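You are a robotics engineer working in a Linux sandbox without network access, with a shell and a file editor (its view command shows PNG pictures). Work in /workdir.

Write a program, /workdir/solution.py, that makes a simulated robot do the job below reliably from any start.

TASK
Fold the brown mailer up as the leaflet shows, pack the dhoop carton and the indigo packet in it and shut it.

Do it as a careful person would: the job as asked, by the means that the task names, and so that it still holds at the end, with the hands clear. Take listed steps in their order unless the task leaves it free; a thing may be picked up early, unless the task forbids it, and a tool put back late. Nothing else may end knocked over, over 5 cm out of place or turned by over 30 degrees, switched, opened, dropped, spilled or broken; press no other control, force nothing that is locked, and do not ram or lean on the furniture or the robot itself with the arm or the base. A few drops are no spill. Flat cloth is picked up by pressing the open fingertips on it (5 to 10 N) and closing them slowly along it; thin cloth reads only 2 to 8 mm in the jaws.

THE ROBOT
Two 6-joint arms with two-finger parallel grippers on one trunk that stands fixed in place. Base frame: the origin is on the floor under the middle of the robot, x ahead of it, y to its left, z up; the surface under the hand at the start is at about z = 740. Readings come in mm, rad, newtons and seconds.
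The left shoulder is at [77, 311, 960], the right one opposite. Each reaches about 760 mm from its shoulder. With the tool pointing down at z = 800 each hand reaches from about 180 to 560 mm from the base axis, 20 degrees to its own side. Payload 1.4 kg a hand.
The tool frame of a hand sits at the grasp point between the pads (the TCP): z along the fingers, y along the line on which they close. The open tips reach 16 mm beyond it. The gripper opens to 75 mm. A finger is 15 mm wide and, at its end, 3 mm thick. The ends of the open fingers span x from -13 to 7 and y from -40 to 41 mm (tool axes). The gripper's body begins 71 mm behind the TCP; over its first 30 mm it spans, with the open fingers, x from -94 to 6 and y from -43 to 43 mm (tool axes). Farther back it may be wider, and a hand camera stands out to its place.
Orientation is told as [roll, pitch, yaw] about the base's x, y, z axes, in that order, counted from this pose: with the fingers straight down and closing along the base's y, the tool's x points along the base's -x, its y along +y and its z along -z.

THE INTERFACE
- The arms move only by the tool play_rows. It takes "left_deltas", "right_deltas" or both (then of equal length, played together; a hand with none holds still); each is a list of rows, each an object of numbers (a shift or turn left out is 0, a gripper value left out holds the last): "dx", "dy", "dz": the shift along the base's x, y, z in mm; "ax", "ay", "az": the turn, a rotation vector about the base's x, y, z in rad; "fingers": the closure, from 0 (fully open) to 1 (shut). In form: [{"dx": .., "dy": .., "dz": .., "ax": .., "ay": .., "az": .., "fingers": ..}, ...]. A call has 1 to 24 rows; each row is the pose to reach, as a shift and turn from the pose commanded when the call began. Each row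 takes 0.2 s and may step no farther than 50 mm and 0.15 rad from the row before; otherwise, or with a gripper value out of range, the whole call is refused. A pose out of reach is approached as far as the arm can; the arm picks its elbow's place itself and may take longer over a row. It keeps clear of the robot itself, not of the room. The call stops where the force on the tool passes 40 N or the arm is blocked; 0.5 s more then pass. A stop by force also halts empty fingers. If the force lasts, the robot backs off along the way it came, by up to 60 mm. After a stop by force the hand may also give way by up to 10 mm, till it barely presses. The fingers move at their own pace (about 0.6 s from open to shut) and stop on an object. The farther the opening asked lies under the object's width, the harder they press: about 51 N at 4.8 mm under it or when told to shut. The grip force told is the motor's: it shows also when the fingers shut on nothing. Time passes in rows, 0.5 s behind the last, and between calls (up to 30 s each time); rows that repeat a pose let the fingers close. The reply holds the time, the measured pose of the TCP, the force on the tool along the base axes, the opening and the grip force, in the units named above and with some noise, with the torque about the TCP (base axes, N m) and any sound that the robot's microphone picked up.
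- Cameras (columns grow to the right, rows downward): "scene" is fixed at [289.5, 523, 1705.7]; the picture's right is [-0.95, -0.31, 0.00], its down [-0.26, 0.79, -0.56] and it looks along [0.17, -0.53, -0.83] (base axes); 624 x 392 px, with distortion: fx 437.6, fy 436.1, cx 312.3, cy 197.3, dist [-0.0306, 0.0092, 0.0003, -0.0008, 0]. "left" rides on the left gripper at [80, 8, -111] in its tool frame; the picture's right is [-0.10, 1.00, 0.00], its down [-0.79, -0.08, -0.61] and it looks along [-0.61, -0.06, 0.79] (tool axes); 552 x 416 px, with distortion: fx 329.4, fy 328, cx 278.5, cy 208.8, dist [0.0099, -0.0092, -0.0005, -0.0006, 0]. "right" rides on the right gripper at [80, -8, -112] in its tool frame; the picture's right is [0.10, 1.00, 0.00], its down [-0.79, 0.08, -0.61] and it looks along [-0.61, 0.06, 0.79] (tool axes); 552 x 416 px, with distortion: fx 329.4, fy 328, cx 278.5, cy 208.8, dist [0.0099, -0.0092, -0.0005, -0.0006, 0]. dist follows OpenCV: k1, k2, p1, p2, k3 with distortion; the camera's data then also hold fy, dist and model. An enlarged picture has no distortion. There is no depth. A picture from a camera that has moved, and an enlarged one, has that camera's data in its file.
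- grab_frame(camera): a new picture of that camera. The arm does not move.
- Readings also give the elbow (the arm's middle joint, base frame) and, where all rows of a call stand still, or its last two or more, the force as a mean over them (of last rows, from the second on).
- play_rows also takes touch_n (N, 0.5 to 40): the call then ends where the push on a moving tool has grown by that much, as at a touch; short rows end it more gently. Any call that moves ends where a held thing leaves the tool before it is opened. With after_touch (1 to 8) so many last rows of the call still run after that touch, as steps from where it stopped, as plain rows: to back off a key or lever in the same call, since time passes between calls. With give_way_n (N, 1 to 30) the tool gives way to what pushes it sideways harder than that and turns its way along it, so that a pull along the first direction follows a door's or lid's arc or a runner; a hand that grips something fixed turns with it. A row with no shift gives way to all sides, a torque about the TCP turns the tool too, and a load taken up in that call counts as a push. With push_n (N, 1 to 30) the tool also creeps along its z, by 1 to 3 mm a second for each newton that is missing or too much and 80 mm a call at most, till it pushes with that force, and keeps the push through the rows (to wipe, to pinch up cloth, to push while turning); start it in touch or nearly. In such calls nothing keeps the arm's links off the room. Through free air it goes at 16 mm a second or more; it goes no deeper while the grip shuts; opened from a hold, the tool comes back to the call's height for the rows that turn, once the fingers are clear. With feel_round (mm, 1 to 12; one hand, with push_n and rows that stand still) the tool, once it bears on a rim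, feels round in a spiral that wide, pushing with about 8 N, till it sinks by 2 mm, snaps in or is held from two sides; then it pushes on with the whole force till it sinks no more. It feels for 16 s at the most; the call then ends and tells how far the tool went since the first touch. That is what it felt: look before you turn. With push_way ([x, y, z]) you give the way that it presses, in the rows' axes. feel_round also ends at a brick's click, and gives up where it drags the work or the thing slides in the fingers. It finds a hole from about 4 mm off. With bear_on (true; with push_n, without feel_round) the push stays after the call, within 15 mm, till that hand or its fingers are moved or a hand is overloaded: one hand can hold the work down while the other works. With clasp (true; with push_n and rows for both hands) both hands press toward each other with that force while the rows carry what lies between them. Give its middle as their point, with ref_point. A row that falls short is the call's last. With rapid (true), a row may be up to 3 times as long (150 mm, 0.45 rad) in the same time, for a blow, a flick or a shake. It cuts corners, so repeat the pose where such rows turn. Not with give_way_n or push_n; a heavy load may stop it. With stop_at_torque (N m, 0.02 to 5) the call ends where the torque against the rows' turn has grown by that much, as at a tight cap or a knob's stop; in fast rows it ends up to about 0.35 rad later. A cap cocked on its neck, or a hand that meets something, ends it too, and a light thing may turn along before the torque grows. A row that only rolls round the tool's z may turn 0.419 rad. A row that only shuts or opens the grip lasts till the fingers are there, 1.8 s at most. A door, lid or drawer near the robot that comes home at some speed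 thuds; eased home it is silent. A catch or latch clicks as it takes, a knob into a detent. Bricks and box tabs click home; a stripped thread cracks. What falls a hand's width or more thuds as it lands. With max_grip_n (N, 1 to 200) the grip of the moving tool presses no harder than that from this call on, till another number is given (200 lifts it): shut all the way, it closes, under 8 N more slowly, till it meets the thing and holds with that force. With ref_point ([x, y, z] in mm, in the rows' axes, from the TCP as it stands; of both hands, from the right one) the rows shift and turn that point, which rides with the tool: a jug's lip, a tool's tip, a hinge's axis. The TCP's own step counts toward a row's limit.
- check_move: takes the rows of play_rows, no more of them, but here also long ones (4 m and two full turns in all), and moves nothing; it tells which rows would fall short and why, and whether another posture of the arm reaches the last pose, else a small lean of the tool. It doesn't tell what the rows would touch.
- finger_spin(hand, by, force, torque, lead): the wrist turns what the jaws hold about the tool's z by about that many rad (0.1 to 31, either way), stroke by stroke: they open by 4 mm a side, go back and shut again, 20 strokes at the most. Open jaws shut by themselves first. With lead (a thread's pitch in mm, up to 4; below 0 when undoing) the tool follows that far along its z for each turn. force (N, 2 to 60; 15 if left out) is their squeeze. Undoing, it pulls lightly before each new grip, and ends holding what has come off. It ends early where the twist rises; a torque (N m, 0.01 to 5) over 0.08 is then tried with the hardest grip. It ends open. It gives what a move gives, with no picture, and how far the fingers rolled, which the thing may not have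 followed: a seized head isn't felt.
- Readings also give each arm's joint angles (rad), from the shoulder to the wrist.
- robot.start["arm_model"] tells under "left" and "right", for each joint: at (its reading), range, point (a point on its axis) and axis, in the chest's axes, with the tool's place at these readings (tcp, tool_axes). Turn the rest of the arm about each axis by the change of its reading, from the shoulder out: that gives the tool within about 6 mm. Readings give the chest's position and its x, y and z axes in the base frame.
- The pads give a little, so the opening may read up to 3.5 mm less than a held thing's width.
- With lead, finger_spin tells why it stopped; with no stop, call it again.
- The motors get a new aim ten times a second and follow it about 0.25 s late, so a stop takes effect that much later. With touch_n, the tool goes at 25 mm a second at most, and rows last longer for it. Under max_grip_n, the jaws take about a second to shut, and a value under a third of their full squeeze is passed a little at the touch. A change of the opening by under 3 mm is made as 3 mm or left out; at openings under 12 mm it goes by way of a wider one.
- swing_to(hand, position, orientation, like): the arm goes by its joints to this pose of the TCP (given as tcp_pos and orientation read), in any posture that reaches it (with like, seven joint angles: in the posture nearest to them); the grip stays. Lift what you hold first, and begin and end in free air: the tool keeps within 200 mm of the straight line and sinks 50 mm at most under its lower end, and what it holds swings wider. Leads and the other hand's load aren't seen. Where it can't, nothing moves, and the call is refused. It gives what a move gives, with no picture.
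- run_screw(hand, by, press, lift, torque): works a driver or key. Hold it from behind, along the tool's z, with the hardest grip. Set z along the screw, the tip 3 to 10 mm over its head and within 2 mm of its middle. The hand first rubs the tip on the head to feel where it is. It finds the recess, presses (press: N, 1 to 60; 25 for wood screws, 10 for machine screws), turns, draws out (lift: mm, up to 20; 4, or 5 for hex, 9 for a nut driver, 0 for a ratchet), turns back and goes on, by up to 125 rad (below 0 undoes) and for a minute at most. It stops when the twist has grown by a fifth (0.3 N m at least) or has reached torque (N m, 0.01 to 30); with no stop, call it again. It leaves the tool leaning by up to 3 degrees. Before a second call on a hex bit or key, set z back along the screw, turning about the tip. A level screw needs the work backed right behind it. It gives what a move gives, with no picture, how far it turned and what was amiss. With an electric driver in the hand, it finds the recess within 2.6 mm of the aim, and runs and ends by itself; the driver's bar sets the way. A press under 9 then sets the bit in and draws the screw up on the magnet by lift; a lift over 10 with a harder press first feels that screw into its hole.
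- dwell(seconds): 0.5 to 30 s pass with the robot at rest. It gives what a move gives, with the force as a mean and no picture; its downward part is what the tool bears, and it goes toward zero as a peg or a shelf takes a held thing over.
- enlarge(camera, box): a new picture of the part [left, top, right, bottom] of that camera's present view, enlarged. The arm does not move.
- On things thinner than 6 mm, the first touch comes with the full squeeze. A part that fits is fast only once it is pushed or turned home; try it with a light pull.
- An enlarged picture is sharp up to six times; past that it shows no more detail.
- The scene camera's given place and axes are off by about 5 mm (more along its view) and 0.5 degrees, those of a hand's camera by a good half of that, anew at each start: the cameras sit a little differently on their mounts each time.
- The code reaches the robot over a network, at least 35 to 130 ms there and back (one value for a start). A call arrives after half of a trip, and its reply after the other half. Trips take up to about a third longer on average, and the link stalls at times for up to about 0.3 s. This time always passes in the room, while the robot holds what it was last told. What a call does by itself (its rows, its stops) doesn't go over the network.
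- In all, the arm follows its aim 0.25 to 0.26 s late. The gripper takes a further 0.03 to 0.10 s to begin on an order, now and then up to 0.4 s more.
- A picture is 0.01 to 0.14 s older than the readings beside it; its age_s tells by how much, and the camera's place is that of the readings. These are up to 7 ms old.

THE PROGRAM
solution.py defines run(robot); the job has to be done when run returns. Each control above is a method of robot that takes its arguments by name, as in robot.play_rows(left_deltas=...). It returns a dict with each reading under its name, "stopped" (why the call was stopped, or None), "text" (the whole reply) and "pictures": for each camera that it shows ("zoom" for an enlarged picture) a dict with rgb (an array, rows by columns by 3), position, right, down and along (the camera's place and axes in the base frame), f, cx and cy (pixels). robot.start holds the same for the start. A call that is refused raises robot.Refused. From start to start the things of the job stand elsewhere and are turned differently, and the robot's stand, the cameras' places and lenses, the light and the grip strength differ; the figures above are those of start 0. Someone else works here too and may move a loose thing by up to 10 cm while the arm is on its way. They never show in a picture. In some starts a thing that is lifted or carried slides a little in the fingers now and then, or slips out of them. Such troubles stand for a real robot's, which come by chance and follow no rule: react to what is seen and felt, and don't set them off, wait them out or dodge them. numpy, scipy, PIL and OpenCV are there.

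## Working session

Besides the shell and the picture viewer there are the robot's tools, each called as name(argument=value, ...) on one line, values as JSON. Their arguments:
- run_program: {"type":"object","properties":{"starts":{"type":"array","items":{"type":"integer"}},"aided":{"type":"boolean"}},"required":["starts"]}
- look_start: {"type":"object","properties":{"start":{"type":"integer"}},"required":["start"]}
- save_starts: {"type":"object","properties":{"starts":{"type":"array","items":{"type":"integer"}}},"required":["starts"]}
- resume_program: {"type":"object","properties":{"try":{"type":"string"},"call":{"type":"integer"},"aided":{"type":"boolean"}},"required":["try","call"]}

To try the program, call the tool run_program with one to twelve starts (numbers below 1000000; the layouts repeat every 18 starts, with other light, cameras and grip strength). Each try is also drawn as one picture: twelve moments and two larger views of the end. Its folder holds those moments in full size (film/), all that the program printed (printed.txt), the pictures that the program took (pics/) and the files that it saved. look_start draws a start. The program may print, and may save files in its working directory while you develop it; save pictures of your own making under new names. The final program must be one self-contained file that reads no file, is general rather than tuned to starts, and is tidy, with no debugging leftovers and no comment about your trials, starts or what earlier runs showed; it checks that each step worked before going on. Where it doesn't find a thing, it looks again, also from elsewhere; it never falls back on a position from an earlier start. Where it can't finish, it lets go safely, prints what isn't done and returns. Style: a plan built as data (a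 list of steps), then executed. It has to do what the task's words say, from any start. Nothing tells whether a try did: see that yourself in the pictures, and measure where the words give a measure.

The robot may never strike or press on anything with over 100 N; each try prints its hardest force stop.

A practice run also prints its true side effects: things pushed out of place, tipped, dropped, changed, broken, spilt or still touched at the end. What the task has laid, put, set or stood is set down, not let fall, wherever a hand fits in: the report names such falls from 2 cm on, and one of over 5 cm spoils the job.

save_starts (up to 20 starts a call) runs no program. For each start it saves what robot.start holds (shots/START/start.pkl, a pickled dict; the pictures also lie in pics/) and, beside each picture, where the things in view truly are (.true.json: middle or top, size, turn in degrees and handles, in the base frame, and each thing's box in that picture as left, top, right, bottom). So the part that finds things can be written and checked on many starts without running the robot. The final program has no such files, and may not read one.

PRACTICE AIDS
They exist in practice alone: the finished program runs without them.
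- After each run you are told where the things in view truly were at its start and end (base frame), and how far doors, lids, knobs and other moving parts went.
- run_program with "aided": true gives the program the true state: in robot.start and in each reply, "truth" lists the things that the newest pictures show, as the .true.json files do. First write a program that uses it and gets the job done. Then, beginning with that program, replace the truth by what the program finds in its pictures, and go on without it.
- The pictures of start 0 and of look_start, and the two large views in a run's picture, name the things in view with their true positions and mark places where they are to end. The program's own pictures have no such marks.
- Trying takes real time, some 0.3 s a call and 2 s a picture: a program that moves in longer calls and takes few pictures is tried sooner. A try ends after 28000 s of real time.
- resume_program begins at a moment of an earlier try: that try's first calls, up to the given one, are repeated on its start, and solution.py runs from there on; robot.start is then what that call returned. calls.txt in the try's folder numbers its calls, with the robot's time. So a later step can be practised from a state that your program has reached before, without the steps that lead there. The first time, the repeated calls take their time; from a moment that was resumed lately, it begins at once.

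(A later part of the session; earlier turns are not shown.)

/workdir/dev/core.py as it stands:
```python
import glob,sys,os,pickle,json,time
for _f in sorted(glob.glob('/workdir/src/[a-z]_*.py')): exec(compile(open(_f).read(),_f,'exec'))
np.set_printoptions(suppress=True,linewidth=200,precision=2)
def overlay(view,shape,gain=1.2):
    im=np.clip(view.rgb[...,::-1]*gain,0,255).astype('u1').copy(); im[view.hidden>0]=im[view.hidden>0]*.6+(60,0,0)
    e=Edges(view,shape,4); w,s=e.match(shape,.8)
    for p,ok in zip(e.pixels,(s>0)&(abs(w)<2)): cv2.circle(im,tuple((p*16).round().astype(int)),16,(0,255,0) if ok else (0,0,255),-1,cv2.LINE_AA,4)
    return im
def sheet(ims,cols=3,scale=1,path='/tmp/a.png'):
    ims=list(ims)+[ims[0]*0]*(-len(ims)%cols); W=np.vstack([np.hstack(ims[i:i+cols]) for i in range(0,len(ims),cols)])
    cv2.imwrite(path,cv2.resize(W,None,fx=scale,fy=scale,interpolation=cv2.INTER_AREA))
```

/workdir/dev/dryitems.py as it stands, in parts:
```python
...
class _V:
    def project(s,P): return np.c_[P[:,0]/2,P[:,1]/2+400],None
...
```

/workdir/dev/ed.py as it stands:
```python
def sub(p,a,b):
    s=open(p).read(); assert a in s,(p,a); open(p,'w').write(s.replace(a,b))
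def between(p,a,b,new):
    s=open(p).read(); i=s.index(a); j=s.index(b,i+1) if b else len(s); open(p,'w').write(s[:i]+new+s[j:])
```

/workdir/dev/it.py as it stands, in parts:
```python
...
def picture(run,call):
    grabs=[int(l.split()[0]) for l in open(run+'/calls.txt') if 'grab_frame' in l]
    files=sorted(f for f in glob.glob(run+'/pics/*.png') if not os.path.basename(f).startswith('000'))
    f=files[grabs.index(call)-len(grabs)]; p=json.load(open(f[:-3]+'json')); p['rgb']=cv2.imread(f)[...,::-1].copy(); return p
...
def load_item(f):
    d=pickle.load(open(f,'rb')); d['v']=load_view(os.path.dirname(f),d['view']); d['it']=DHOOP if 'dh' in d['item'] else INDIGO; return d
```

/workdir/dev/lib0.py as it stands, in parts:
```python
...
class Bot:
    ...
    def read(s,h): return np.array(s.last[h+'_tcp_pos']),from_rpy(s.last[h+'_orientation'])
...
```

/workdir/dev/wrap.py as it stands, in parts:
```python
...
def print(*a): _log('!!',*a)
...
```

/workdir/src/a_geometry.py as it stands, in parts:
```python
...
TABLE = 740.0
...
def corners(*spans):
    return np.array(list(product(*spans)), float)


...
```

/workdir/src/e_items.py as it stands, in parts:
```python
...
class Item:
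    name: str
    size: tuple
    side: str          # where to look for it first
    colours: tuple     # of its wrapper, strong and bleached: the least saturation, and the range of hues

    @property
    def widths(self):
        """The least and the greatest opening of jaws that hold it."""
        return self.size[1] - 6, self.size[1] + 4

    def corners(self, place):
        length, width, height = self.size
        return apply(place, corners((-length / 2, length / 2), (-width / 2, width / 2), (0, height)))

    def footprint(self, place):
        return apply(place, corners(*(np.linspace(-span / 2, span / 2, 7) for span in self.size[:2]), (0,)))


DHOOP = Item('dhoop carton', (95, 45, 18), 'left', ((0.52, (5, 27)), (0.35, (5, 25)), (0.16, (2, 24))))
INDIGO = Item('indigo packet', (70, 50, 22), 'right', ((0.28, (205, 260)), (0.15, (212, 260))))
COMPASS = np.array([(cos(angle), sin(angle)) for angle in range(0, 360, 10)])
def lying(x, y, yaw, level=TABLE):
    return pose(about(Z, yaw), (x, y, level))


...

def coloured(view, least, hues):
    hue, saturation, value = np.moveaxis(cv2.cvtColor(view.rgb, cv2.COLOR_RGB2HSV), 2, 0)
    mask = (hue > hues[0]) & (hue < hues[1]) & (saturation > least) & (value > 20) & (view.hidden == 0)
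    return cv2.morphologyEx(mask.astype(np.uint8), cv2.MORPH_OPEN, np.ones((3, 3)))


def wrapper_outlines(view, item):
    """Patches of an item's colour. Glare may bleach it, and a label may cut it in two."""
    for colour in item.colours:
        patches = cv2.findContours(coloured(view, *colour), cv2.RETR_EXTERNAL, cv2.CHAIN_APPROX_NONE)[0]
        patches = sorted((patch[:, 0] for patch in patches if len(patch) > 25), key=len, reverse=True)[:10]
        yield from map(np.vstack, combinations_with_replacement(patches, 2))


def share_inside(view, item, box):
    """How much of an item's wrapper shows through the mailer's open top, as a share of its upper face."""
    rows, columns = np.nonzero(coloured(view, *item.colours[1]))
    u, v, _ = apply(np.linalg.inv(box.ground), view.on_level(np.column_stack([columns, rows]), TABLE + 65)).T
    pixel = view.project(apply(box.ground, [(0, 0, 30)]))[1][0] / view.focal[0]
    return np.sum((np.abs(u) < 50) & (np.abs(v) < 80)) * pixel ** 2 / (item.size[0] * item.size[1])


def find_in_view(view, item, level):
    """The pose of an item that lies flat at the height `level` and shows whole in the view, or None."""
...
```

```bash
cd /workdir && cat src/b_arms.py
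```

```text
# ---------------------------------------------------------------------------------------------------
# The arms
# ---------------------------------------------------------------------------------------------------

DOWN = np.diag([-1.0, 1.0, -1.0])
WIDEST = 75.0
TIP = 16.0
LINK_RADIUS = 36.0
PALM, CAMERA, GAZE = vec(6, 0, -63.5), vec(80, 0, -111), vec(-0.44, 0, 0.9)      # in the tool frame
JOINTS = [0, 1, 3, 4, 5, 6]
JOINT_STIFFNESS = vec(70, 80, 80, 11, 9, 5)          # N m per rad
SHELF_FRONT, SHELF_TOP = 164.0, 862.0                # the plate that the shoulders stand on
FINGER_SECTIONS = [(TIP, -6, 2), (0, -21, 6), (-20, -39, 14), (-40, -60, 25), (-56, -94, 30)]  # z, least x, depth


def hand_turn(side, lean=0, ahead=0, spin=0):
    """Fingers down, then spun, leant to the hand's own side, and pointed ahead."""
    sign = SIDES[side]
    return about(Y, -ahead) @ about(X, -sign * lean) @ about(Z, sign * spin) @ DOWN


def pointing(along, across):
    """The tool's turn with its z along one direction and its x toward another."""
    z = vec(*along) / np.linalg.norm(along)
    x = vec(*across) - z * (z @ across)
    x /= np.linalg.norm(x)
    return np.column_stack([x, np.cross(z, x), z])


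def lookout(side, target, distance=340, lean=30, ahead=-10, spin=0):
    """The aim from which a hand's camera sees `target` well clear of the open fingers."""
    return Aim(target, hand_turn(side, lean, ahead, spin), WIDEST, contact=CAMERA + distance * GAZE)


def hand_parts(opening):
    """Corner points of the fingers' pieces, the palm, the motor and the camera, in the tool frame."""
    gap = opening / 2
    sections = [corners((x, 6), (gap, gap + depth), (z,)) for z, x, depth in FINGER_SECTIONS]
    fingers = [np.vstack(pair) * (1, sign, 1) for pair in zip(sections, sections[1:]) for sign in (1, -1)]
    return fingers + [corners((-94, 6), (-45, 45), (-88, -58)), corners((-94, 6), (-gap - 30, gap + 30), (-68, -56)),
                      corners((-76, -13), (-31, 31), (-200, -88)), corners((-13, 93), (-20, 20), (-130, -106))]


@dataclass
class Aim:
    """A hand's goal: its `contact` point (tool frame) at `point`, pushing there with `force`."""
    point: np.ndarray
    turn: np.ndarray
    opening: float = None
    force: tuple = (0, 0, 0)
    contact: tuple = (0, 0, 0)

    @property
    def pose(self):
        return pose(self.turn, self.point - self.turn @ self.contact)

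    def shifted(self, shift):
        return replace(self, point=self.point + shift)

    def backed(self, distance):
        return self.shifted(-distance * self.turn[:, 2])

    def pushing(self, force, at):
        """The same pose, with a force that acts at the point `at`."""
        return replace(self, point=at, force=force, contact=apply(np.linalg.inv(self.pose), at))


class Arm:
    """Kinematics of one arm. A posture is the true joint angles: the readings plus `offsets`."""

    def __init__(self, side, start):
        model = start['arm_model'][side]
        chest = pose(np.array(start['chest axes']).T, start['chest position'])
        self.home = np.array(model['at'])[JOINTS]
        self.low, self.high = np.array(model['range'])[JOINTS].T
        self.points = apply(chest, model['point'])[JOINTS]
        self.axes = np.array(model['axis'])[JOINTS] @ chest[:3, :3].T
        self.axes /= np.linalg.norm(self.axes, axis=1, keepdims=True)
        self.tool = chest @ pose(Rotation.from_matrix(np.array(model['tool_axes']).T).as_matrix(), model['tcp'])
        self.offsets, self.base = np.zeros(6), np.eye(4)

    @cached_property
    def usual(self):
        return self.posture_for(Aim(vec(400, self.points[0, 1], TABLE + 190), DOWN))[0]

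    def calibrated(self, offsets, miss):
        """The arm with errors in its joints' readings. In its usual posture they turn the hand,
        but displace it only by the small `miss`."""
        arm = copy(self)
        drift = difference(self.forward(self.usual + offsets), self.forward(self.usual))[:3]
        arm.offsets, arm.base = offsets, pose(point=miss - drift)
        arm.low, arm.high = self.low + offsets.clip(min=0), self.high + offsets.clip(max=0)
        return arm

    def chain(self, posture):
        """The tool's pose, and a point and the direction of each joint's axis."""
        moved, points, axes = self.base, [], []
        for point, axis, angle in zip(self.points, self.axes, posture - self.home):
            points.append(apply(moved, point))
            axes.append(moved[:3, :3] @ axis)
            moved = moved @ swing(rotation(axis * angle), point)
        return moved @ self.tool, np.array(points), np.array(axes)

    def forward(self, posture):
        return self.chain(posture)[0]

    def jacobian(self, posture, point):
        _, points, axes = self.chain(posture)
        return np.vstack([np.cross(axes, point - points).T, axes.T])

    def inverse(self, target, posture):
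        """The posture nearest to `target` that is found from a given one, and what it misses by."""
        weights = vec(1, 1, 1, 200, 200, 200)
        for _ in range(60):
            reached = self.forward(posture)
            error = difference(target, reached) * weights
            if np.abs(error).max() < 0.02:
                break
            slope = self.jacobian(posture, reached[:3, 3]) * weights[:, None]
            step = np.linalg.solve(slope.T @ slope + 25 * np.eye(6), slope.T @ error)
            posture = np.clip(posture + step * min(1, 0.4 / np.abs(step).max()), self.low, self.high)
        return posture, np.linalg.norm(error)

    def posture_read(self, tool, joints):
        """The posture in which the tool's pose and the joints read as given."""
        return self.inverse(self.base @ tool, joints)[0] + self.offsets

    def posture_for(self, aim):
        x, y, _ = aim.pose[:3, 3] - self.points[0]
        for roll in (0, -1.5, 1.5):
            posture, miss = self.inverse(aim.pose, vec(np.arctan2(y, x), 0.5, 1.5, 1, 1.57, roll))
            if miss < 1:
                break
        return posture, miss

    def forearm(self, posture):
        """Points along the middle of the links from the elbow to the wrist."""
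        tool, joints, _ = self.chain(posture)
        wrist = apply(tool, (-45, 0, -166))
        return np.array([joints[2], joints[3], wrist + 1.5 * (joints[4] - wrist), wrist])

    def room(self, aim):
        """How easily an aim is taken: the least of its margins to the joints' ends and to the shelf."""
        posture, miss = self.posture_for(aim)
        if miss > 1:
            return -miss - 30
        outmost = np.vstack([apply(aim.pose, np.vstack(hand_parts(WIDEST))), self.forearm(posture) - LINK_RADIUS])
        return min(np.degrees(np.minimum(posture - self.low, self.high - posture)).min(),
                   np.maximum(outmost[:, 0] - SHELF_FRONT, outmost[:, 2] - SHELF_TOP).min() / 2)

    def easiest(self, choices, aims):
        """The first choice whose aims are all easy to take, or else the least hard one."""
        rooms = []
        for choice in choices:
            rooms.append(min(map(self.room, aims(choice))))
            if rooms[-1] > 7:
                break
        return choices[np.argmax(rooms)]

    def command(self, posture, aim):
        """The pose to ask for: the soft joints must be aimed beyond the posture to give the force."""
        torques = self.jacobian(posture, aim.point)[:3].T @ aim.force / 1000
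        return np.linalg.inv(self.base) @ self.forward(posture + torques / JOINT_STIFFNESS - self.offsets)


class Hands:
    """Plays aims on the robot and keeps its last readings."""

    def __init__(self, robot):
        self.robot = robot
        self.arms = {side: Arm(side, robot.start) for side in SIDES}
        self.readings = robot.start
        self.commanded = {side: arm.tool for side, arm in self.arms.items()}
        self.unsure = set()
        self.clicks = 0

    def read_pose(self, side):
        turn = Rotation.from_euler('xyz', self.readings[f'{side}_orientation']).as_matrix() @ DOWN
        return pose(turn, self.readings[f'{side}_tcp_pos'])

    def joints(self, side):
        return np.array(self.readings[f'{side}_joint angles'])[JOINTS]

    def posture(self, side):
        return self.arms[side].posture_read(self.read_pose(side), self.joints(side))

    def tool(self, side):
        """Where the tool truly is."""
        return self.arms[side].forward(self.posture(side))

    def here(self, side, opening=None):
        tool = self.tool(side)
        return Aim(tool[:3, 3], tool[:3, :3], opening)

    def opening(self, side):
        return self.readings[f'{side}_width']

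    def parts(self, side):
        """Corner points of the pieces of a hand and of its forearm, in the base frame."""
        tool = self.tool(side)
        ends = self.arms[side].forearm(self.posture(side))[:, None] + LINK_RADIUS * corners(*[(-1, 1)] * 3)
        return ([apply(tool, part) for part in hand_parts(self.opening(side))]
                + [np.vstack(pair) for pair in zip(ends, ends[1:])])

    def wait(self, seconds):
        self.take(self.robot.dwell(seconds=seconds))

    def take(self, reply):
        self.readings = reply
        self.clicks += sum(line.count('click') for line in reply['text'].splitlines() if line.startswith('heard'))
        return reply

    def set_jaws(self, sides, opening, grip=200, rest=1):
        self.play({side: [(self.commanded[side], opening)] for side in sides}, 1, rest, max_grip_n=grip)

    def release(self, side, opening):
        """Takes the push off a hand, so that it doesn't jump, and opens it."""
        self.move({side: [self.here(side)]}, step=10)
        self.set_jaws([side], opening, rest=2)

    def pinch(self, sides, least=1.0, most=4.5, grip=200):
        """Shuts the jaws and makes sure that something of the right thickness is between them."""
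        self.set_jaws(sides, 0, grip, rest=1 if grip > 50 else 8)
        self.check_grip(sides, least, most)

    def pinch_lightly(self, side):
        """Thin card is first met with the full squeeze, which doesn't always ease off again."""
        for _ in range(5):
            self.set_jaws([side], 0, grip=4, rest=14)
            self.check_grip([side])
            if self.readings[f'{side}_grip_force'] < 10:
                break
            self.set_jaws([side], 14, rest=2)

    def check_grip(self, sides, least=1.0, most=4.5):
        for side in sides:
            if not least < self.opening(side) < most:
                raise Trouble(f'the {side} hand holds {self.opening(side)} mm')

    def move(self, paths, step=40, rest=1, **options):
        """Takes each hand straight from aim to aim, `step` mm a row, and rests at the last."""
        stations = {}
        for side, aims in paths.items():
            arm, posture = self.arms[side], self.posture(side)
            stations[side] = []
            for aim in aims:
                source = arm.forward(posture)
                twist = difference(aim.pose, source)
                for share in np.linspace(0, 1, 2 + int(np.linalg.norm(twist[3:]) / 0.3))[1:]:
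                    posture, _ = arm.inverse(nudged(source, twist * share), posture)
                stations[side].append((arm.command(posture, aim), aim.opening))
        self.play(stations, step, rest, **options)

    def insist(self, side, aim, axes=(1, 1, 1), within=2):
        """Aims on by what the hand still misses along some axes, to get through a resistance of unknown size."""
        for _ in range(4):
            miss = difference(aim.pose, self.tool(side)) * (*axes, 0, 0, 0)
            if np.linalg.norm(miss) > within:
                self.play({side: [(nudged(self.commanded[side], miss), None)]}, 4, 2)

    def travel(self, aims, rest=2):
        """Takes each hand to one aim through free air, joint by joint."""
        stations = {}
        for side, aim in aims.items():
            arm = self.arms[side]
            way = np.linspace(self.posture(side), arm.posture_for(aim)[0], 5)[1:]
            stations[side] = [(arm.command(posture, aim), aim.opening) for posture in way]
        self.play(stations, 45, rest)
        for side in self.unsure & set(aims):
            self.unsure.remove(side)
            self.commanded[side] = self.read_pose(side)
            self.play({side: stations[side][-1:]}, 45, rest)

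    def play(self, stations, step, rest, **options):
        """Takes the hands through commanded poses, each with an opening, in as many calls as it takes."""
        for _ in range(12):
            rows = {side: path + path[-1:] * rest for side, path in self.rows_through(stations, step).items()}
            done = self.play_once({side: path[:24] for side, path in rows.items()}, options)
            stations, rest = {side: path[done:] for side, path in rows.items()}, 0
            if not all(stations.values()):
                return
        raise Trouble('the hands do not get on')

    def rows_through(self, stations, step):
        rows = {side: [(self.commanded[side], None)] for side in stations}
        for goals in zip(*stations.values()):
            twists = [difference(goal, rows[side][-1][0]) for side, (goal, _) in zip(stations, goals)]
            count = 1 + int(max(max(np.linalg.norm(t[:3]) / step, np.linalg.norm(t[3:]) / 0.13) for t in twists))
            for side, twist, (_, opening) in zip(stations, twists, goals):
                source = rows[side][-1][0]
                rows[side] += [(nudged(source, twist * (k + 1) / count), opening) for k in range(count)]
        return {side: path[1:] for side, path in rows.items()}

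    def play_once(self, rows, options):
        """Makes one call and keeps track of the commanded poses. Returns the number of rows that are done with."""
        leads = {side: difference(self.commanded[side], self.read_pose(side)) for side in rows}
        deltas = {f'{side}_deltas': [self.row(side, *goal) for goal in path] for side, path in rows.items()}
        reply = self.take(self.robot.play_rows(**deltas, **options))
        if reply['stopped']:
            self.commanded = {side: self.read_pose(side) for side in SIDES}
            self.unsure.clear()
            if 'left the tool' not in reply['stopped']:
                raise Trouble(reply['stopped'])
            return int(re.search(r'row (\d+)', reply['stopped'])[1]) - 1
        short = re.findall(r'(left|right) hand out of reach.*?row (\d+).*?short by ([\d.]+) mm', reply['text'])
        done = int(short[0][1]) if short else max(map(len, rows.values()))
        self.commanded |= {side: path[done - 1][0] for side, path in rows.items()}
        for side, _, _ in short:
            self.commanded[side] = nudged(self.read_pose(side), leads.get(side, np.zeros(6)))
            self.unsure.add(side)
        for side, _, distance in short:
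            if float(distance) > 20:
                raise Trouble(f'the {side} hand could not get to its aim')
        return done

    def row(self, side, goal, opening):
        row = dict(zip(('dx', 'dy', 'dz', 'ax', 'ay', 'az'), difference(goal, self.commanded[side]).tolist()))
        if opening is not None:
            row['fingers'] = float(np.clip(1 - opening / WIDEST, 0, 1))
        return row
```

```bash
cd /workdir && ls runs/088_start30 | head -20; ls runs/088_start30/pics | sed -n 20,50p | tr '\n' ' '; grep -n "item\|>>" runs/088_start30/log.txt | head -20; cat dev/it.py; cat dev/mont.py
```

```text
calls.txt
events.pkl
film
film.png
item0040.pkl
item0042.pkl
item0044.pkl
item0046.pkl
item0048.pkl
item0050.pkl
item0052.pkl
item0054.pkl
item0056.pkl
item0058.pkl
item0060.pkl
item0062.pkl
item0064.pkl
item0066.pkl
item0068.pkl
item0070.pkl
017_left.png 020_left.json 020_left.png 022_left.json 022_left.png 026_right.json 026_right.png 029_right.json 029_right.png 031_right.json 031_right.png 034_right.json 034_right.png 036_right.json 036_right.png 039_right.json 039_right.png 041_right.json 041_right.png 044_right.json 044_right.png 046_right.json 046_right.png 050_left.json 050_left.png 053_left.json 053_left.png 055_left.json 055_left.png 057_left.json 057_left.png 4: item 40 find_item/find_in_view dhoop none true [453.0, 440.0, 749.0] y-148.0 t0
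5: item 42 find_item/find_in_view dhoop none true [453.0, 440.0, 749.0] y-148.0 t0
6: item 44 find_item/find_in_view dhoop none true [453.0, 440.0, 749.0] y-148.0 t0
7: item 46 find_item/find_in_view dhoop none true [453.0, 440.0, 749.0] y-148.0 t0
8: item 48 find_item/find_in_view dhoop none true [453.0, 440.0, 749.0] y-148.0 t0
9: item 50 find_item/find_in_view dhoop none true [453.0, 440.0, 749.0] y-148.0 t0
10: item 52 find_item/find_in_view dhoop none true [453.0, 440.0, 749.0] y-148.0 t0
11: item 54 find_item/find_in_view dhoop none true [453.0, 440.0, 749.0] y-148.0 t0
12: item 56 find_item/find_in_view dhoop none true [453.0, 440.0, 749.0] y-148.0 t0
13: item 58 find_item/find_in_view dhoop none true [453.0, 440.0, 749.0] y-148.0 t0
14: item 60 find_item/find_in_view dhoop none true [453.0, 440.0, 749.0] y-148.0 t0
15: item 62 find_item/find_in_view dhoop none true [453.0, 440.0, 749.0] y-148.0 t0
16: item 64 find_item/find_in_view dhoop none true [453.0, 440.0, 749.0] y-148.0 t0
17: item 66 find_item/find_in_view dhoop none true [453.0, 440.0, 749.0] y-148.0 t0
18: item 68 find_item/find_in_view dhoop none true [453.0, 440.0, 749.0] y-148.0 t0
19: item 70 find_item/find_in_view dhoop none true [453.0, 440.0, 749.0] y-148.0 t0
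20: item 72 find_item/find_in_view dhoop none true [453.0, 440.0, 749.0] y-148.0 t0
21: item 74 find_item/find_in_view dhoop none true [453.0, 440.0, 749.0] y-148.0 t0
22: item 76 find_item/find_in_view dhoop none true [453.0, 440.0, 749.0] y-148.0 t0
23: item 78 find_item/find_in_view dhoop none true [453.0, 440.0, 749.0] y-148.0 t0
exec(open('/workdir/dev/core.py').read())
def picture(run,call):
    grabs=[int(l.split()[0]) for l in open(run+'/calls.txt') if 'grab_frame' in l]
    files=sorted(f for f in glob.glob(run+'/pics/*.png') if not os.path.basename(f).startswith('000'))
    f=files[grabs.index(call)-len(grabs)]; p=json.load(open(f[:-3]+'json')); p['rgb']=cv2.imread(f)[...,::-1].copy(); return p
def load_view(run,v): return View(picture(run,v[0]),v[2],v[3])
def load_item(f):
    d=pickle.load(open(f,'rb')); d['v']=load_view(os.path.dirname(f),d['view']); d['it']=DHOOP if 'dh' in d['item'] else INDIGO; return d
import sys,cv2,numpy as np,os
# usage: mont.py cols scale files...
c=int(sys.argv[1]); s=float(sys.argv[2]); F=sys.argv[3:]
I=[cv2.imread(f) for f in F]
w=max(i.shape[1] for i in I); h=max(i.shape[0] for i in I)
W=np.zeros((h*((len(I)+c-1)//c),w*c,3),'u1')
for k,i in enumerate(I):
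    cv2.putText(i,os.path.basename(F[k])[:-4],(4,16),0,0.55,(0,255,255),1)
    W[(k//c)*h:(k//c)*h+i.shape[0],(k%c)*w:(k%c)*w+i.shape[1]]=i
cv2.imwrite('/tmp/a.png',cv2.resize(W,None,fx=s,fy=s,interpolation=cv2.INTER_AREA if s<1 else cv2.INTER_CUBIC))
```

```bash
cd /workdir && cat > /tmp/i.py <<'E'
exec(open('/workdir/dev/it.py').read())
ims=[]
for n in (40,42,44,46):
    d=load_item(f'runs/088_start30/item{n:04d}.pkl'); ims.append(picture('runs/088_start30',d['view'][0])['rgb'][...,::-1])
cv2.imwrite('/tmp/a.png',np.vstack([np.hstack(ims[:2]),np.hstack(ims[2:])]))
E
python3 /tmp/i.py
```

```text
(no output)
```

View /tmp/a.png

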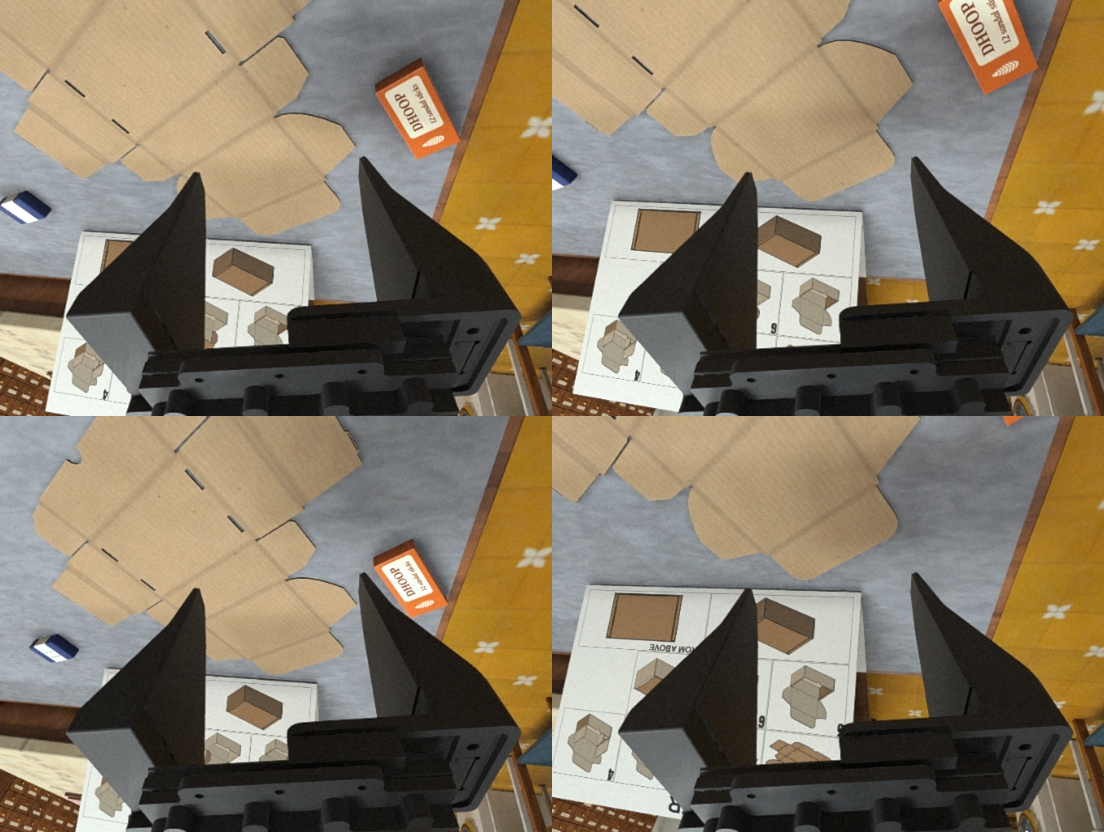

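```bash
cd /workdir && ls dev; cat > /tmp/i.py <<'E'
exec(open('/workdir/dev/it.py').read())
d=load_item('runs/088_start30/item0040.pkl'); v=d['v']; print(d.keys(), d['truth'] if 'truth' in d else '')
h=cv2.cvtColor(v.rgb,cv2.COLOR_RGB2HSV)
for n,(x,y) in dict(top=(445,140),top2=(385,100),side=(400,73),edge=(470,110),edge2=(485,50),floor=(520,60),card=(200,100)).items(): print(n,h[y,x].round(2))
ims=[np.dstack([coloured(v,*c)[30:220,340:552]*255]*3) for c in ((0.75,(5,27)),(0.64,(5,27)),(0.52,(5,27)),(0.35,(5,25)))]
cv2.imwrite('/tmp/a.png',np.hstack(ims))
E
python3 /tmp/i.py; ls runs/*/item*.pkl | wc -l; grep -n "def find_in_view" -B3 -A22 dev/wrap.py | head -60
```

```text
arm.py
blank.py
box.py
cal.py
cal2.py
cal3.py
core.py
dry.py
dry2.py
dryitems.py
e1.py
e10.py
e11.py
e12.py
e13.py
e14.py
e15.py
e16.py
e17.py
e18.py
e19.py
e2.py
e3.py
e4.py
e5.py
e6.py
e7.py
e8.py
e9.py
ed.py
fitcol.py
g.py
geo.py
it.py
last_experiment.py
lib0.py
lib1.py
mont.py
probe_arm.pkl
probe_body.pkl
recal.py
rect.py
scan.py
seq.py
settle.py
stop_on_trouble.py
wrap.py
x1.py
x2.py
x3.py
x4.py
x5.py
x6.py
dict_keys(['view', 'item', 'level', 'got', 'truth', 'v', 'it']) {'name': 'dhoop carton', 'centre': [453.0, 440.0, 749.0], 'size': [95.0, 45.0, 18.0], 'yaw': -148.0, 'tilt': 0, 'foot_top_z': [740.0, 758.0]}
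top [ 21.75   0.78 226.34]
top2 [ 21.42   0.72 192.06]
side [18.03  0.72 79.73]
edge [ 22.61   0.49 111.97]
edge2 [ 21.45   0.03 118.25]
floor [ 36.51   0.76 174.7 ]
card [ 33.16   0.36 206.09]
375
90-    if bad: raise bad
91-    return fit
92-_find0=find_in_view
93:def find_in_view(view,item,level):
94-    if _REPLAY: return _replayed(_RB[0],'item')
95-    P=_find0(view,item,level); r=_RB[0]; _record(r,'item',P); t=r.fresh.get(item.name); s='none'
96-    if P is not None: s='%.0f,%.0f y%.0f'%(*P[:2,3],np.degrees(np.arctan2(P[1,0],P[0,0])))
97-    if t: s+=' true %s y%s t%s'%(t['centre'],t.get('yaw'),t.get('tilt'))
98-    _log(' item',r.calls,_where(),item.name[:5],s); _pickle.dump(dict(view=_views[-1],item=item.name,level=level,got=P,truth=t),open('item%04d.pkl'%r.calls,'wb')); return P
99-_RB=[]; _share0=share_inside
100-def share_inside(view,item,box):
101-    r=_RB[0]
102-    if _REPLAY: return _replayed(r,'share')
103-    x=1 if r.dry else _share0(view,item,box); _record(r,'share',x); t=r.fresh.get(item.name); _log(' inside',r.calls,item.name[:5],'%.2f'%x,t and 'true %s y%s t%s'%(apply(np.linalg.inv(box.ground),t['centre']).round(),t.get('yaw'),t.get('tilt'))); return x
104-_play0=Hands.play
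105-def _play(s,stations,*a,**k):
106-    _play0(s,stations,*a,**k)
107-    if OPT.get('spy',0)>1 and OPT.get('in','') in _where(): _spy(s.robot.job)
108-    if OPT.get('moves') and not s.robot.dry and not _REPLAY and OPT.get('in','') in _where(): _log('    mv',s.robot.calls,_where(),*[x for h in stations for x in(h[0],apply(np.linalg.inv(s.robot.job.box.ground)@s.tool(h),(0,0,TIP)).round().astype(int),'e',(s.read_pose(h)-s.commanded[h])[:3,3].round().astype(int),'F',np.round(s.readings[h+'_ft_force']).astype(int),'w%.1f g%.0f'%(s.opening(h),s.readings[h+'_grip_force']))])
109-_wait0=Hands.wait
110-def _wait(s,sec): _wait0(s,sec); _spy(s.robot.job,'wait')
111-Eyes.view,Job.look,Hands.play,Hands.wait=_view,_look,_play,_wait
112-_solve0=solve_calibration; Arm.base=np.eye(4)
113-def solve_calibration(*a):
114-    r=_solve0(*a); _log(' cal',len(r[3]),r[3],{h:np.degrees(o.offsets).round(1).tolist() for h,o in r[0].items()},_text(r[2])); return r
115-Item.__hash__=lambda s:hash(s.name); Item.__eq__=lambda a,b:a.name==b.name
```

View /tmp/a.png

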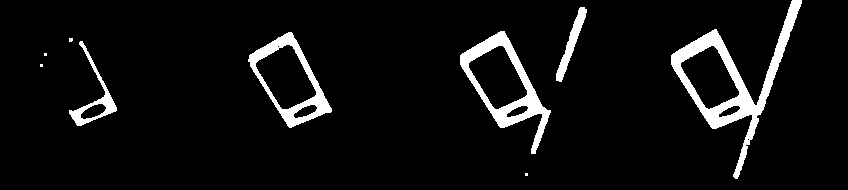

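```bash
cd /workdir && cat > dev/itreg.py <<'E'
exec(open('/workdir/dev/it.py').read())
import time
rows=[]; t0=time.time()
for f in sorted(glob.glob('runs/*/item*.pkl')):
    try: d=load_item(f)
    except Exception as e: continue
    t=d['truth']; it=d['it']; v=d['v']
    if not t or t.get('tilt',0)>3 or abs(t['centre'][2]-TABLE-it.size[2]/2)>3: whole=None
    else:
        P=lying(*t['centre'][:2],t['yaw']); px,dp=v.project(it.footprint(P)+it.size[2]*Z); H,W=v.hidden.shape
        ok=(px[:,0]>6)&(px[:,0]<W-6)&(px[:,1]>6)&(px[:,1]<H-6)&(dp>0)
        whole=ok.all() and not v.hidden[px[:,1].astype(int),px[:,0].astype(int)].any()
    G=find_in_view(v,it,TABLE); e=None
    if G is not None and t: e=(np.linalg.norm(G[:2,3]-t['centre'][:2]),abs((np.degrees(np.arctan2(G[1,0],G[0,0]))-t['yaw']+90)%180-90))
    rows.append((f,it.name[:5],whole,G is not None,e))
print(len(rows),'views %.1fs'%(time.time()-t0))
print('whole but missed',[(r[0][5:],r[1]) for r in rows if r[2] and not r[3]])
print('wrong',[(r[0][5:],r[1],r[2],np.round(r[4]).tolist() if r[4] else None) for r in rows if r[3] and (not r[4] or r[4][0]>7 or r[4][1]>6)])
E=np.array([r[4] for r in rows if r[4] and r[2]]); print(len(E),np.percentile(E,(50,90,99),axis=0).round(1).tolist())
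E
OMP_NUM_THREADS=1 python3 dev/itreg.py | cut -c1-1500
cat > /tmp/e.py <<'E'
exec(open('/workdir/dev/ed.py').read())
p='src/e_items.py'
sub(p,"""    colours: tuple     # of its wrapper, strong and bleached: the least saturation, and the range of hues
""","""    hues: tuple        # the range of its wrapper's hue
    strengths: tuple   # saturations that may set the wrapper off from what is around it
""")
sub(p,"'left', ((0.52, (5, 27)), (0.35, (5, 25)), (0.16, (2, 24))))","'left', (3, 26), (0.35, 0.16, 0.25, 0.44, 0.52, 0.58, 0.64, 0.72))")
sub(p,"'right', ((0.28, (205, 260)), (0.15, (212, 260))))","'right', (210, 260), (0.15, 0.21, 0.28, 0.4))")
sub(p,"def coloured(view, least, hues):","def coloured(view, hues, least):")
sub(p,"""    for colour in item.colours:
        patches = cv2.findContours(coloured(view, *colour), cv2""","""    for strength in item.strengths:
        patches = cv2.findContours(coloured(view, item.hues, strength), cv2""")
sub(p,"coloured(view, *item.colours[1])","coloured(view, item.hues, item.strengths[0])")
E
cp src/e_items.py /tmp/e_items.bak; python3 /tmp/e.py; OMP_NUM_THREADS=1 python3 dev/itreg.py | cut -c1-1500
```

```text
375 views 22.4s
whole but missed [('061_start0/item0042.pkl', 'dhoop'), ('061_start16/item0042.pkl', 'dhoop'), ('061_start9/item0042.pkl', 'dhoop'), ('084_start20/item0060.pkl', 'dhoop'), ('084_start20/item0062.pkl', 'dhoop'), ('084_start20/item0384.pkl', 'indig'), ('084_start22/item0040.pkl', 'dhoop'), ('084_start22/item0377.pkl', 'dhoop'), ('088_start30/item0040.pkl', 'dhoop'), ('088_start30/item0084.pkl', 'dhoop'), ('088_start30/item0095.pkl', 'dhoop'), ('088_start30/item0139.pkl', 'dhoop'), ('088_start30/item0150.pkl', 'dhoop'), ('088_start30/item0194.pkl', 'dhoop')]
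wrong [('061_start0/item0040.pkl', 'dhoop', True, [13.0, 2.0]), ('061_start0/item0058.pkl', 'dhoop', True, [20.0, 2.0]), ('061_start5/item0048.pkl', 'indig', True, [8.0, 2.0]), ('062_start0/item0040.pkl', 'dhoop', True, [15.0, 2.0]), ('062_start0/item0048.pkl', 'dhoop', True, [17.0, 2.0]), ('062_start0/item0059.pkl', 'dhoop', True, [19.0, 1.0]), ('062_start0/item0061.pkl', 'indig', True, [21.0, 1.0]), ('062_start0/item0069.pkl', 'indig', True, [20.0, 1.0]), ('062_start0/item0082.pkl', 'indig', True, [19.0, 2.0]), ('062_start0/item0296.pkl', 'dhoop', True, [18.0, 2.0]), ('062_start0/item0298.pkl', 'dhoop', True, [22.0, 2.0]), ('062_start0/item0326.pkl', 'dhoop', True, [16.0, 1.0]), ('062_start0/item0328.pkl', 'dhoop', True, [15.0, 2.0]), ('062_start0/item0356.pkl', 'dhoop', True, [17.0, 2.0]), ('062_start0/item0358.pkl', 'dhoop', np.False_, [15.0, 1.0]), ('062_start11/item0064.pkl', 'indig', True, [18.0, 2.0]), ('062_start16/item0042.pkl', 'dhoop', np.False_, [534.0, 8.0]), ('062_start3/item0042.pkl', 'dhoop', False, [20.0, 0.0]), ('062_start3/item0046.pkl', 'dhoop', True, [22.0, 0.0]), ('062_start3/item0089.pkl', 'dhoop', False, [20.0, 1.0]), ('062_start3/item0093.pkl', 'dhoop', True, [23.0, 0.0]), ('062_start3/item0136.pkl', 'dhoop', False, [21.0, 0.0]), ('062_start3/item0140.pkl', 'dhoop', True, [22.0, 0.0]), ('062_start5/item0042.pkl', 'dhoop', np.False_, [536.0, 8.0]), ('062_start5/item0044.pkl', 'dhoop', True, [9.0, 2.0]), ('062_start5/item0065.pkl', 'indig', True, [8.0,
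112 [[4.8, 0.8], [20.5, 2.3], [33.3, 3.2]]
375 views 26.8s
whole but missed [('061_start0/item0042.pkl', 'dhoop'), ('061_start16/item0042.pkl', 'dhoop'), ('061_start9/item0042.pkl', 'dhoop'), ('084_start20/item0062.pkl', 'dhoop')]
wrong [('061_start0/item0040.pkl', 'dhoop', True, [13.0, 2.0]), ('061_start0/item0058.pkl', 'dhoop', True, [19.0, 2.0]), ('061_start5/item0048.pkl', 'indig', True, [8.0, 2.0]), ('062_start0/item0040.pkl', 'dhoop', True, [15.0, 2.0]), ('062_start0/item0048.pkl', 'dhoop', True, [17.0, 2.0]), ('062_start0/item0059.pkl', 'dhoop', True, [19.0, 1.0]), ('062_start0/item0061.pkl', 'indig', True, [21.0, 1.0]), ('062_start0/item0069.pkl', 'indig', True, [20.0, 1.0]), ('062_start0/item0082.pkl', 'indig', True, [19.0, 2.0]), ('062_start0/item0296.pkl', 'dhoop', True, [18.0, 2.0]), ('062_start0/item0298.pkl', 'dhoop', True, [22.0, 2.0]), ('062_start0/item0326.pkl', 'dhoop', True, [15.0, 1.0]), ('062_start0/item0328.pkl', 'dhoop', True, [14.0, 2.0]), ('062_start0/item0356.pkl', 'dhoop', True, [16.0, 1.0]), ('062_start0/item0358.pkl', 'dhoop', np.False_, [14.0, 1.0]), ('062_start11/item0064.pkl', 'indig', True, [18.0, 2.0]), ('062_start16/item0042.pkl', 'dhoop', np.False_, [533.0, 8.0]), ('062_start3/item0042.pkl', 'dhoop', False, [20.0, 0.0]), ('062_start3/item0046.pkl', 'dhoop', True, [23.0, 0.0]), ('062_start3/item0089.pkl', 'dhoop', False, [20.0, 1.0]), ('062_start3/item0093.pkl', 'dhoop', True, [23.0, 0.0]), ('062_start3/item0136.pkl', 'dhoop', False, [20.0, 0.0]), ('062_start3/item0140.pkl', 'dhoop', True, [22.0, 0.0]), ('062_start5/item0042.pkl', 'dhoop', np.False_, [531.0, 7.0]), ('062_start5/item0044.pkl', 'dhoop', True, [9.0, 2.0]), ('062_start5/item0065.pkl', 'indig', True, [8.0,
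122 [[4.9, 0.8], [21.3, 2.4], [37.8, 3.3]]
```

```bash
cd /workdir && sed -i "s/r\[4\]\[0\]>7 or r\[4\]\[1\]>6/r[4][0]>(7 if r[0]>'runs\/088' else 40) or r[4][1]>6/; s/if r\[4\] and r\[2\]\])/if r[4] and r[2] and r[0]>'runs\/088'])/" dev/itreg.py && OMP_NUM_THREADS=1 python3 dev/itreg.py | cut -c1-1500; cat > /tmp/i.py <<'E'
exec(open('/workdir/dev/it.py').read())
ims=[]
for f in ('061_start0/item0042','084_start20/item0062','062_start16/item0042','062_start5/item0042'):
    d=load_item(f'runs/{f}.pkl'); v=d['v']; im=picture('runs/'+f.split('/')[0],d['view'][0])['rgb'][...,::-1].copy(); G=find_in_view(v,d['it'],TABLE)
    if G is not None:
        print(G[:3,3]); cv2.polylines(im,[cv2.convexHull(v.project(d['it'].corners(G))[0].astype(np.int32))],True,(0,255,0))
    ims.append(im)
cv2.imwrite('/tmp/a.png',cv2.resize(np.vstack([np.hstack(ims[:2]),np.hstack(ims[2:])]),None,fx=.8,fy=.8))
E
python3 /tmp/i.py
```

```text
375 views 28.5s
whole but missed [('061_start0/item0042.pkl', 'dhoop'), ('061_start16/item0042.pkl', 'dhoop'), ('061_start9/item0042.pkl', 'dhoop'), ('084_start20/item0062.pkl', 'dhoop')]
wrong [('062_start16/item0042.pkl', 'dhoop', np.False_, [533.0, 8.0]), ('062_start5/item0042.pkl', 'dhoop', np.False_, [531.0, 7.0]), ('084_start20/item0087.pkl', 'indig', True, [72.0, 3.0]), ('088_start30/item0084.pkl', 'dhoop', True, [9.0, 0.0]), ('088_start30/item0139.pkl', 'dhoop', True, [11.0, 0.0]), ('088_start30/item0194.pkl', 'dhoop', True, [8.0, 1.0])]
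42 [[3.1, 0.3], [5.8, 1.1], [10.1, 1.8]]
[880.71 269.76 740.  ]
[915.7  286.64 740.  ]
```

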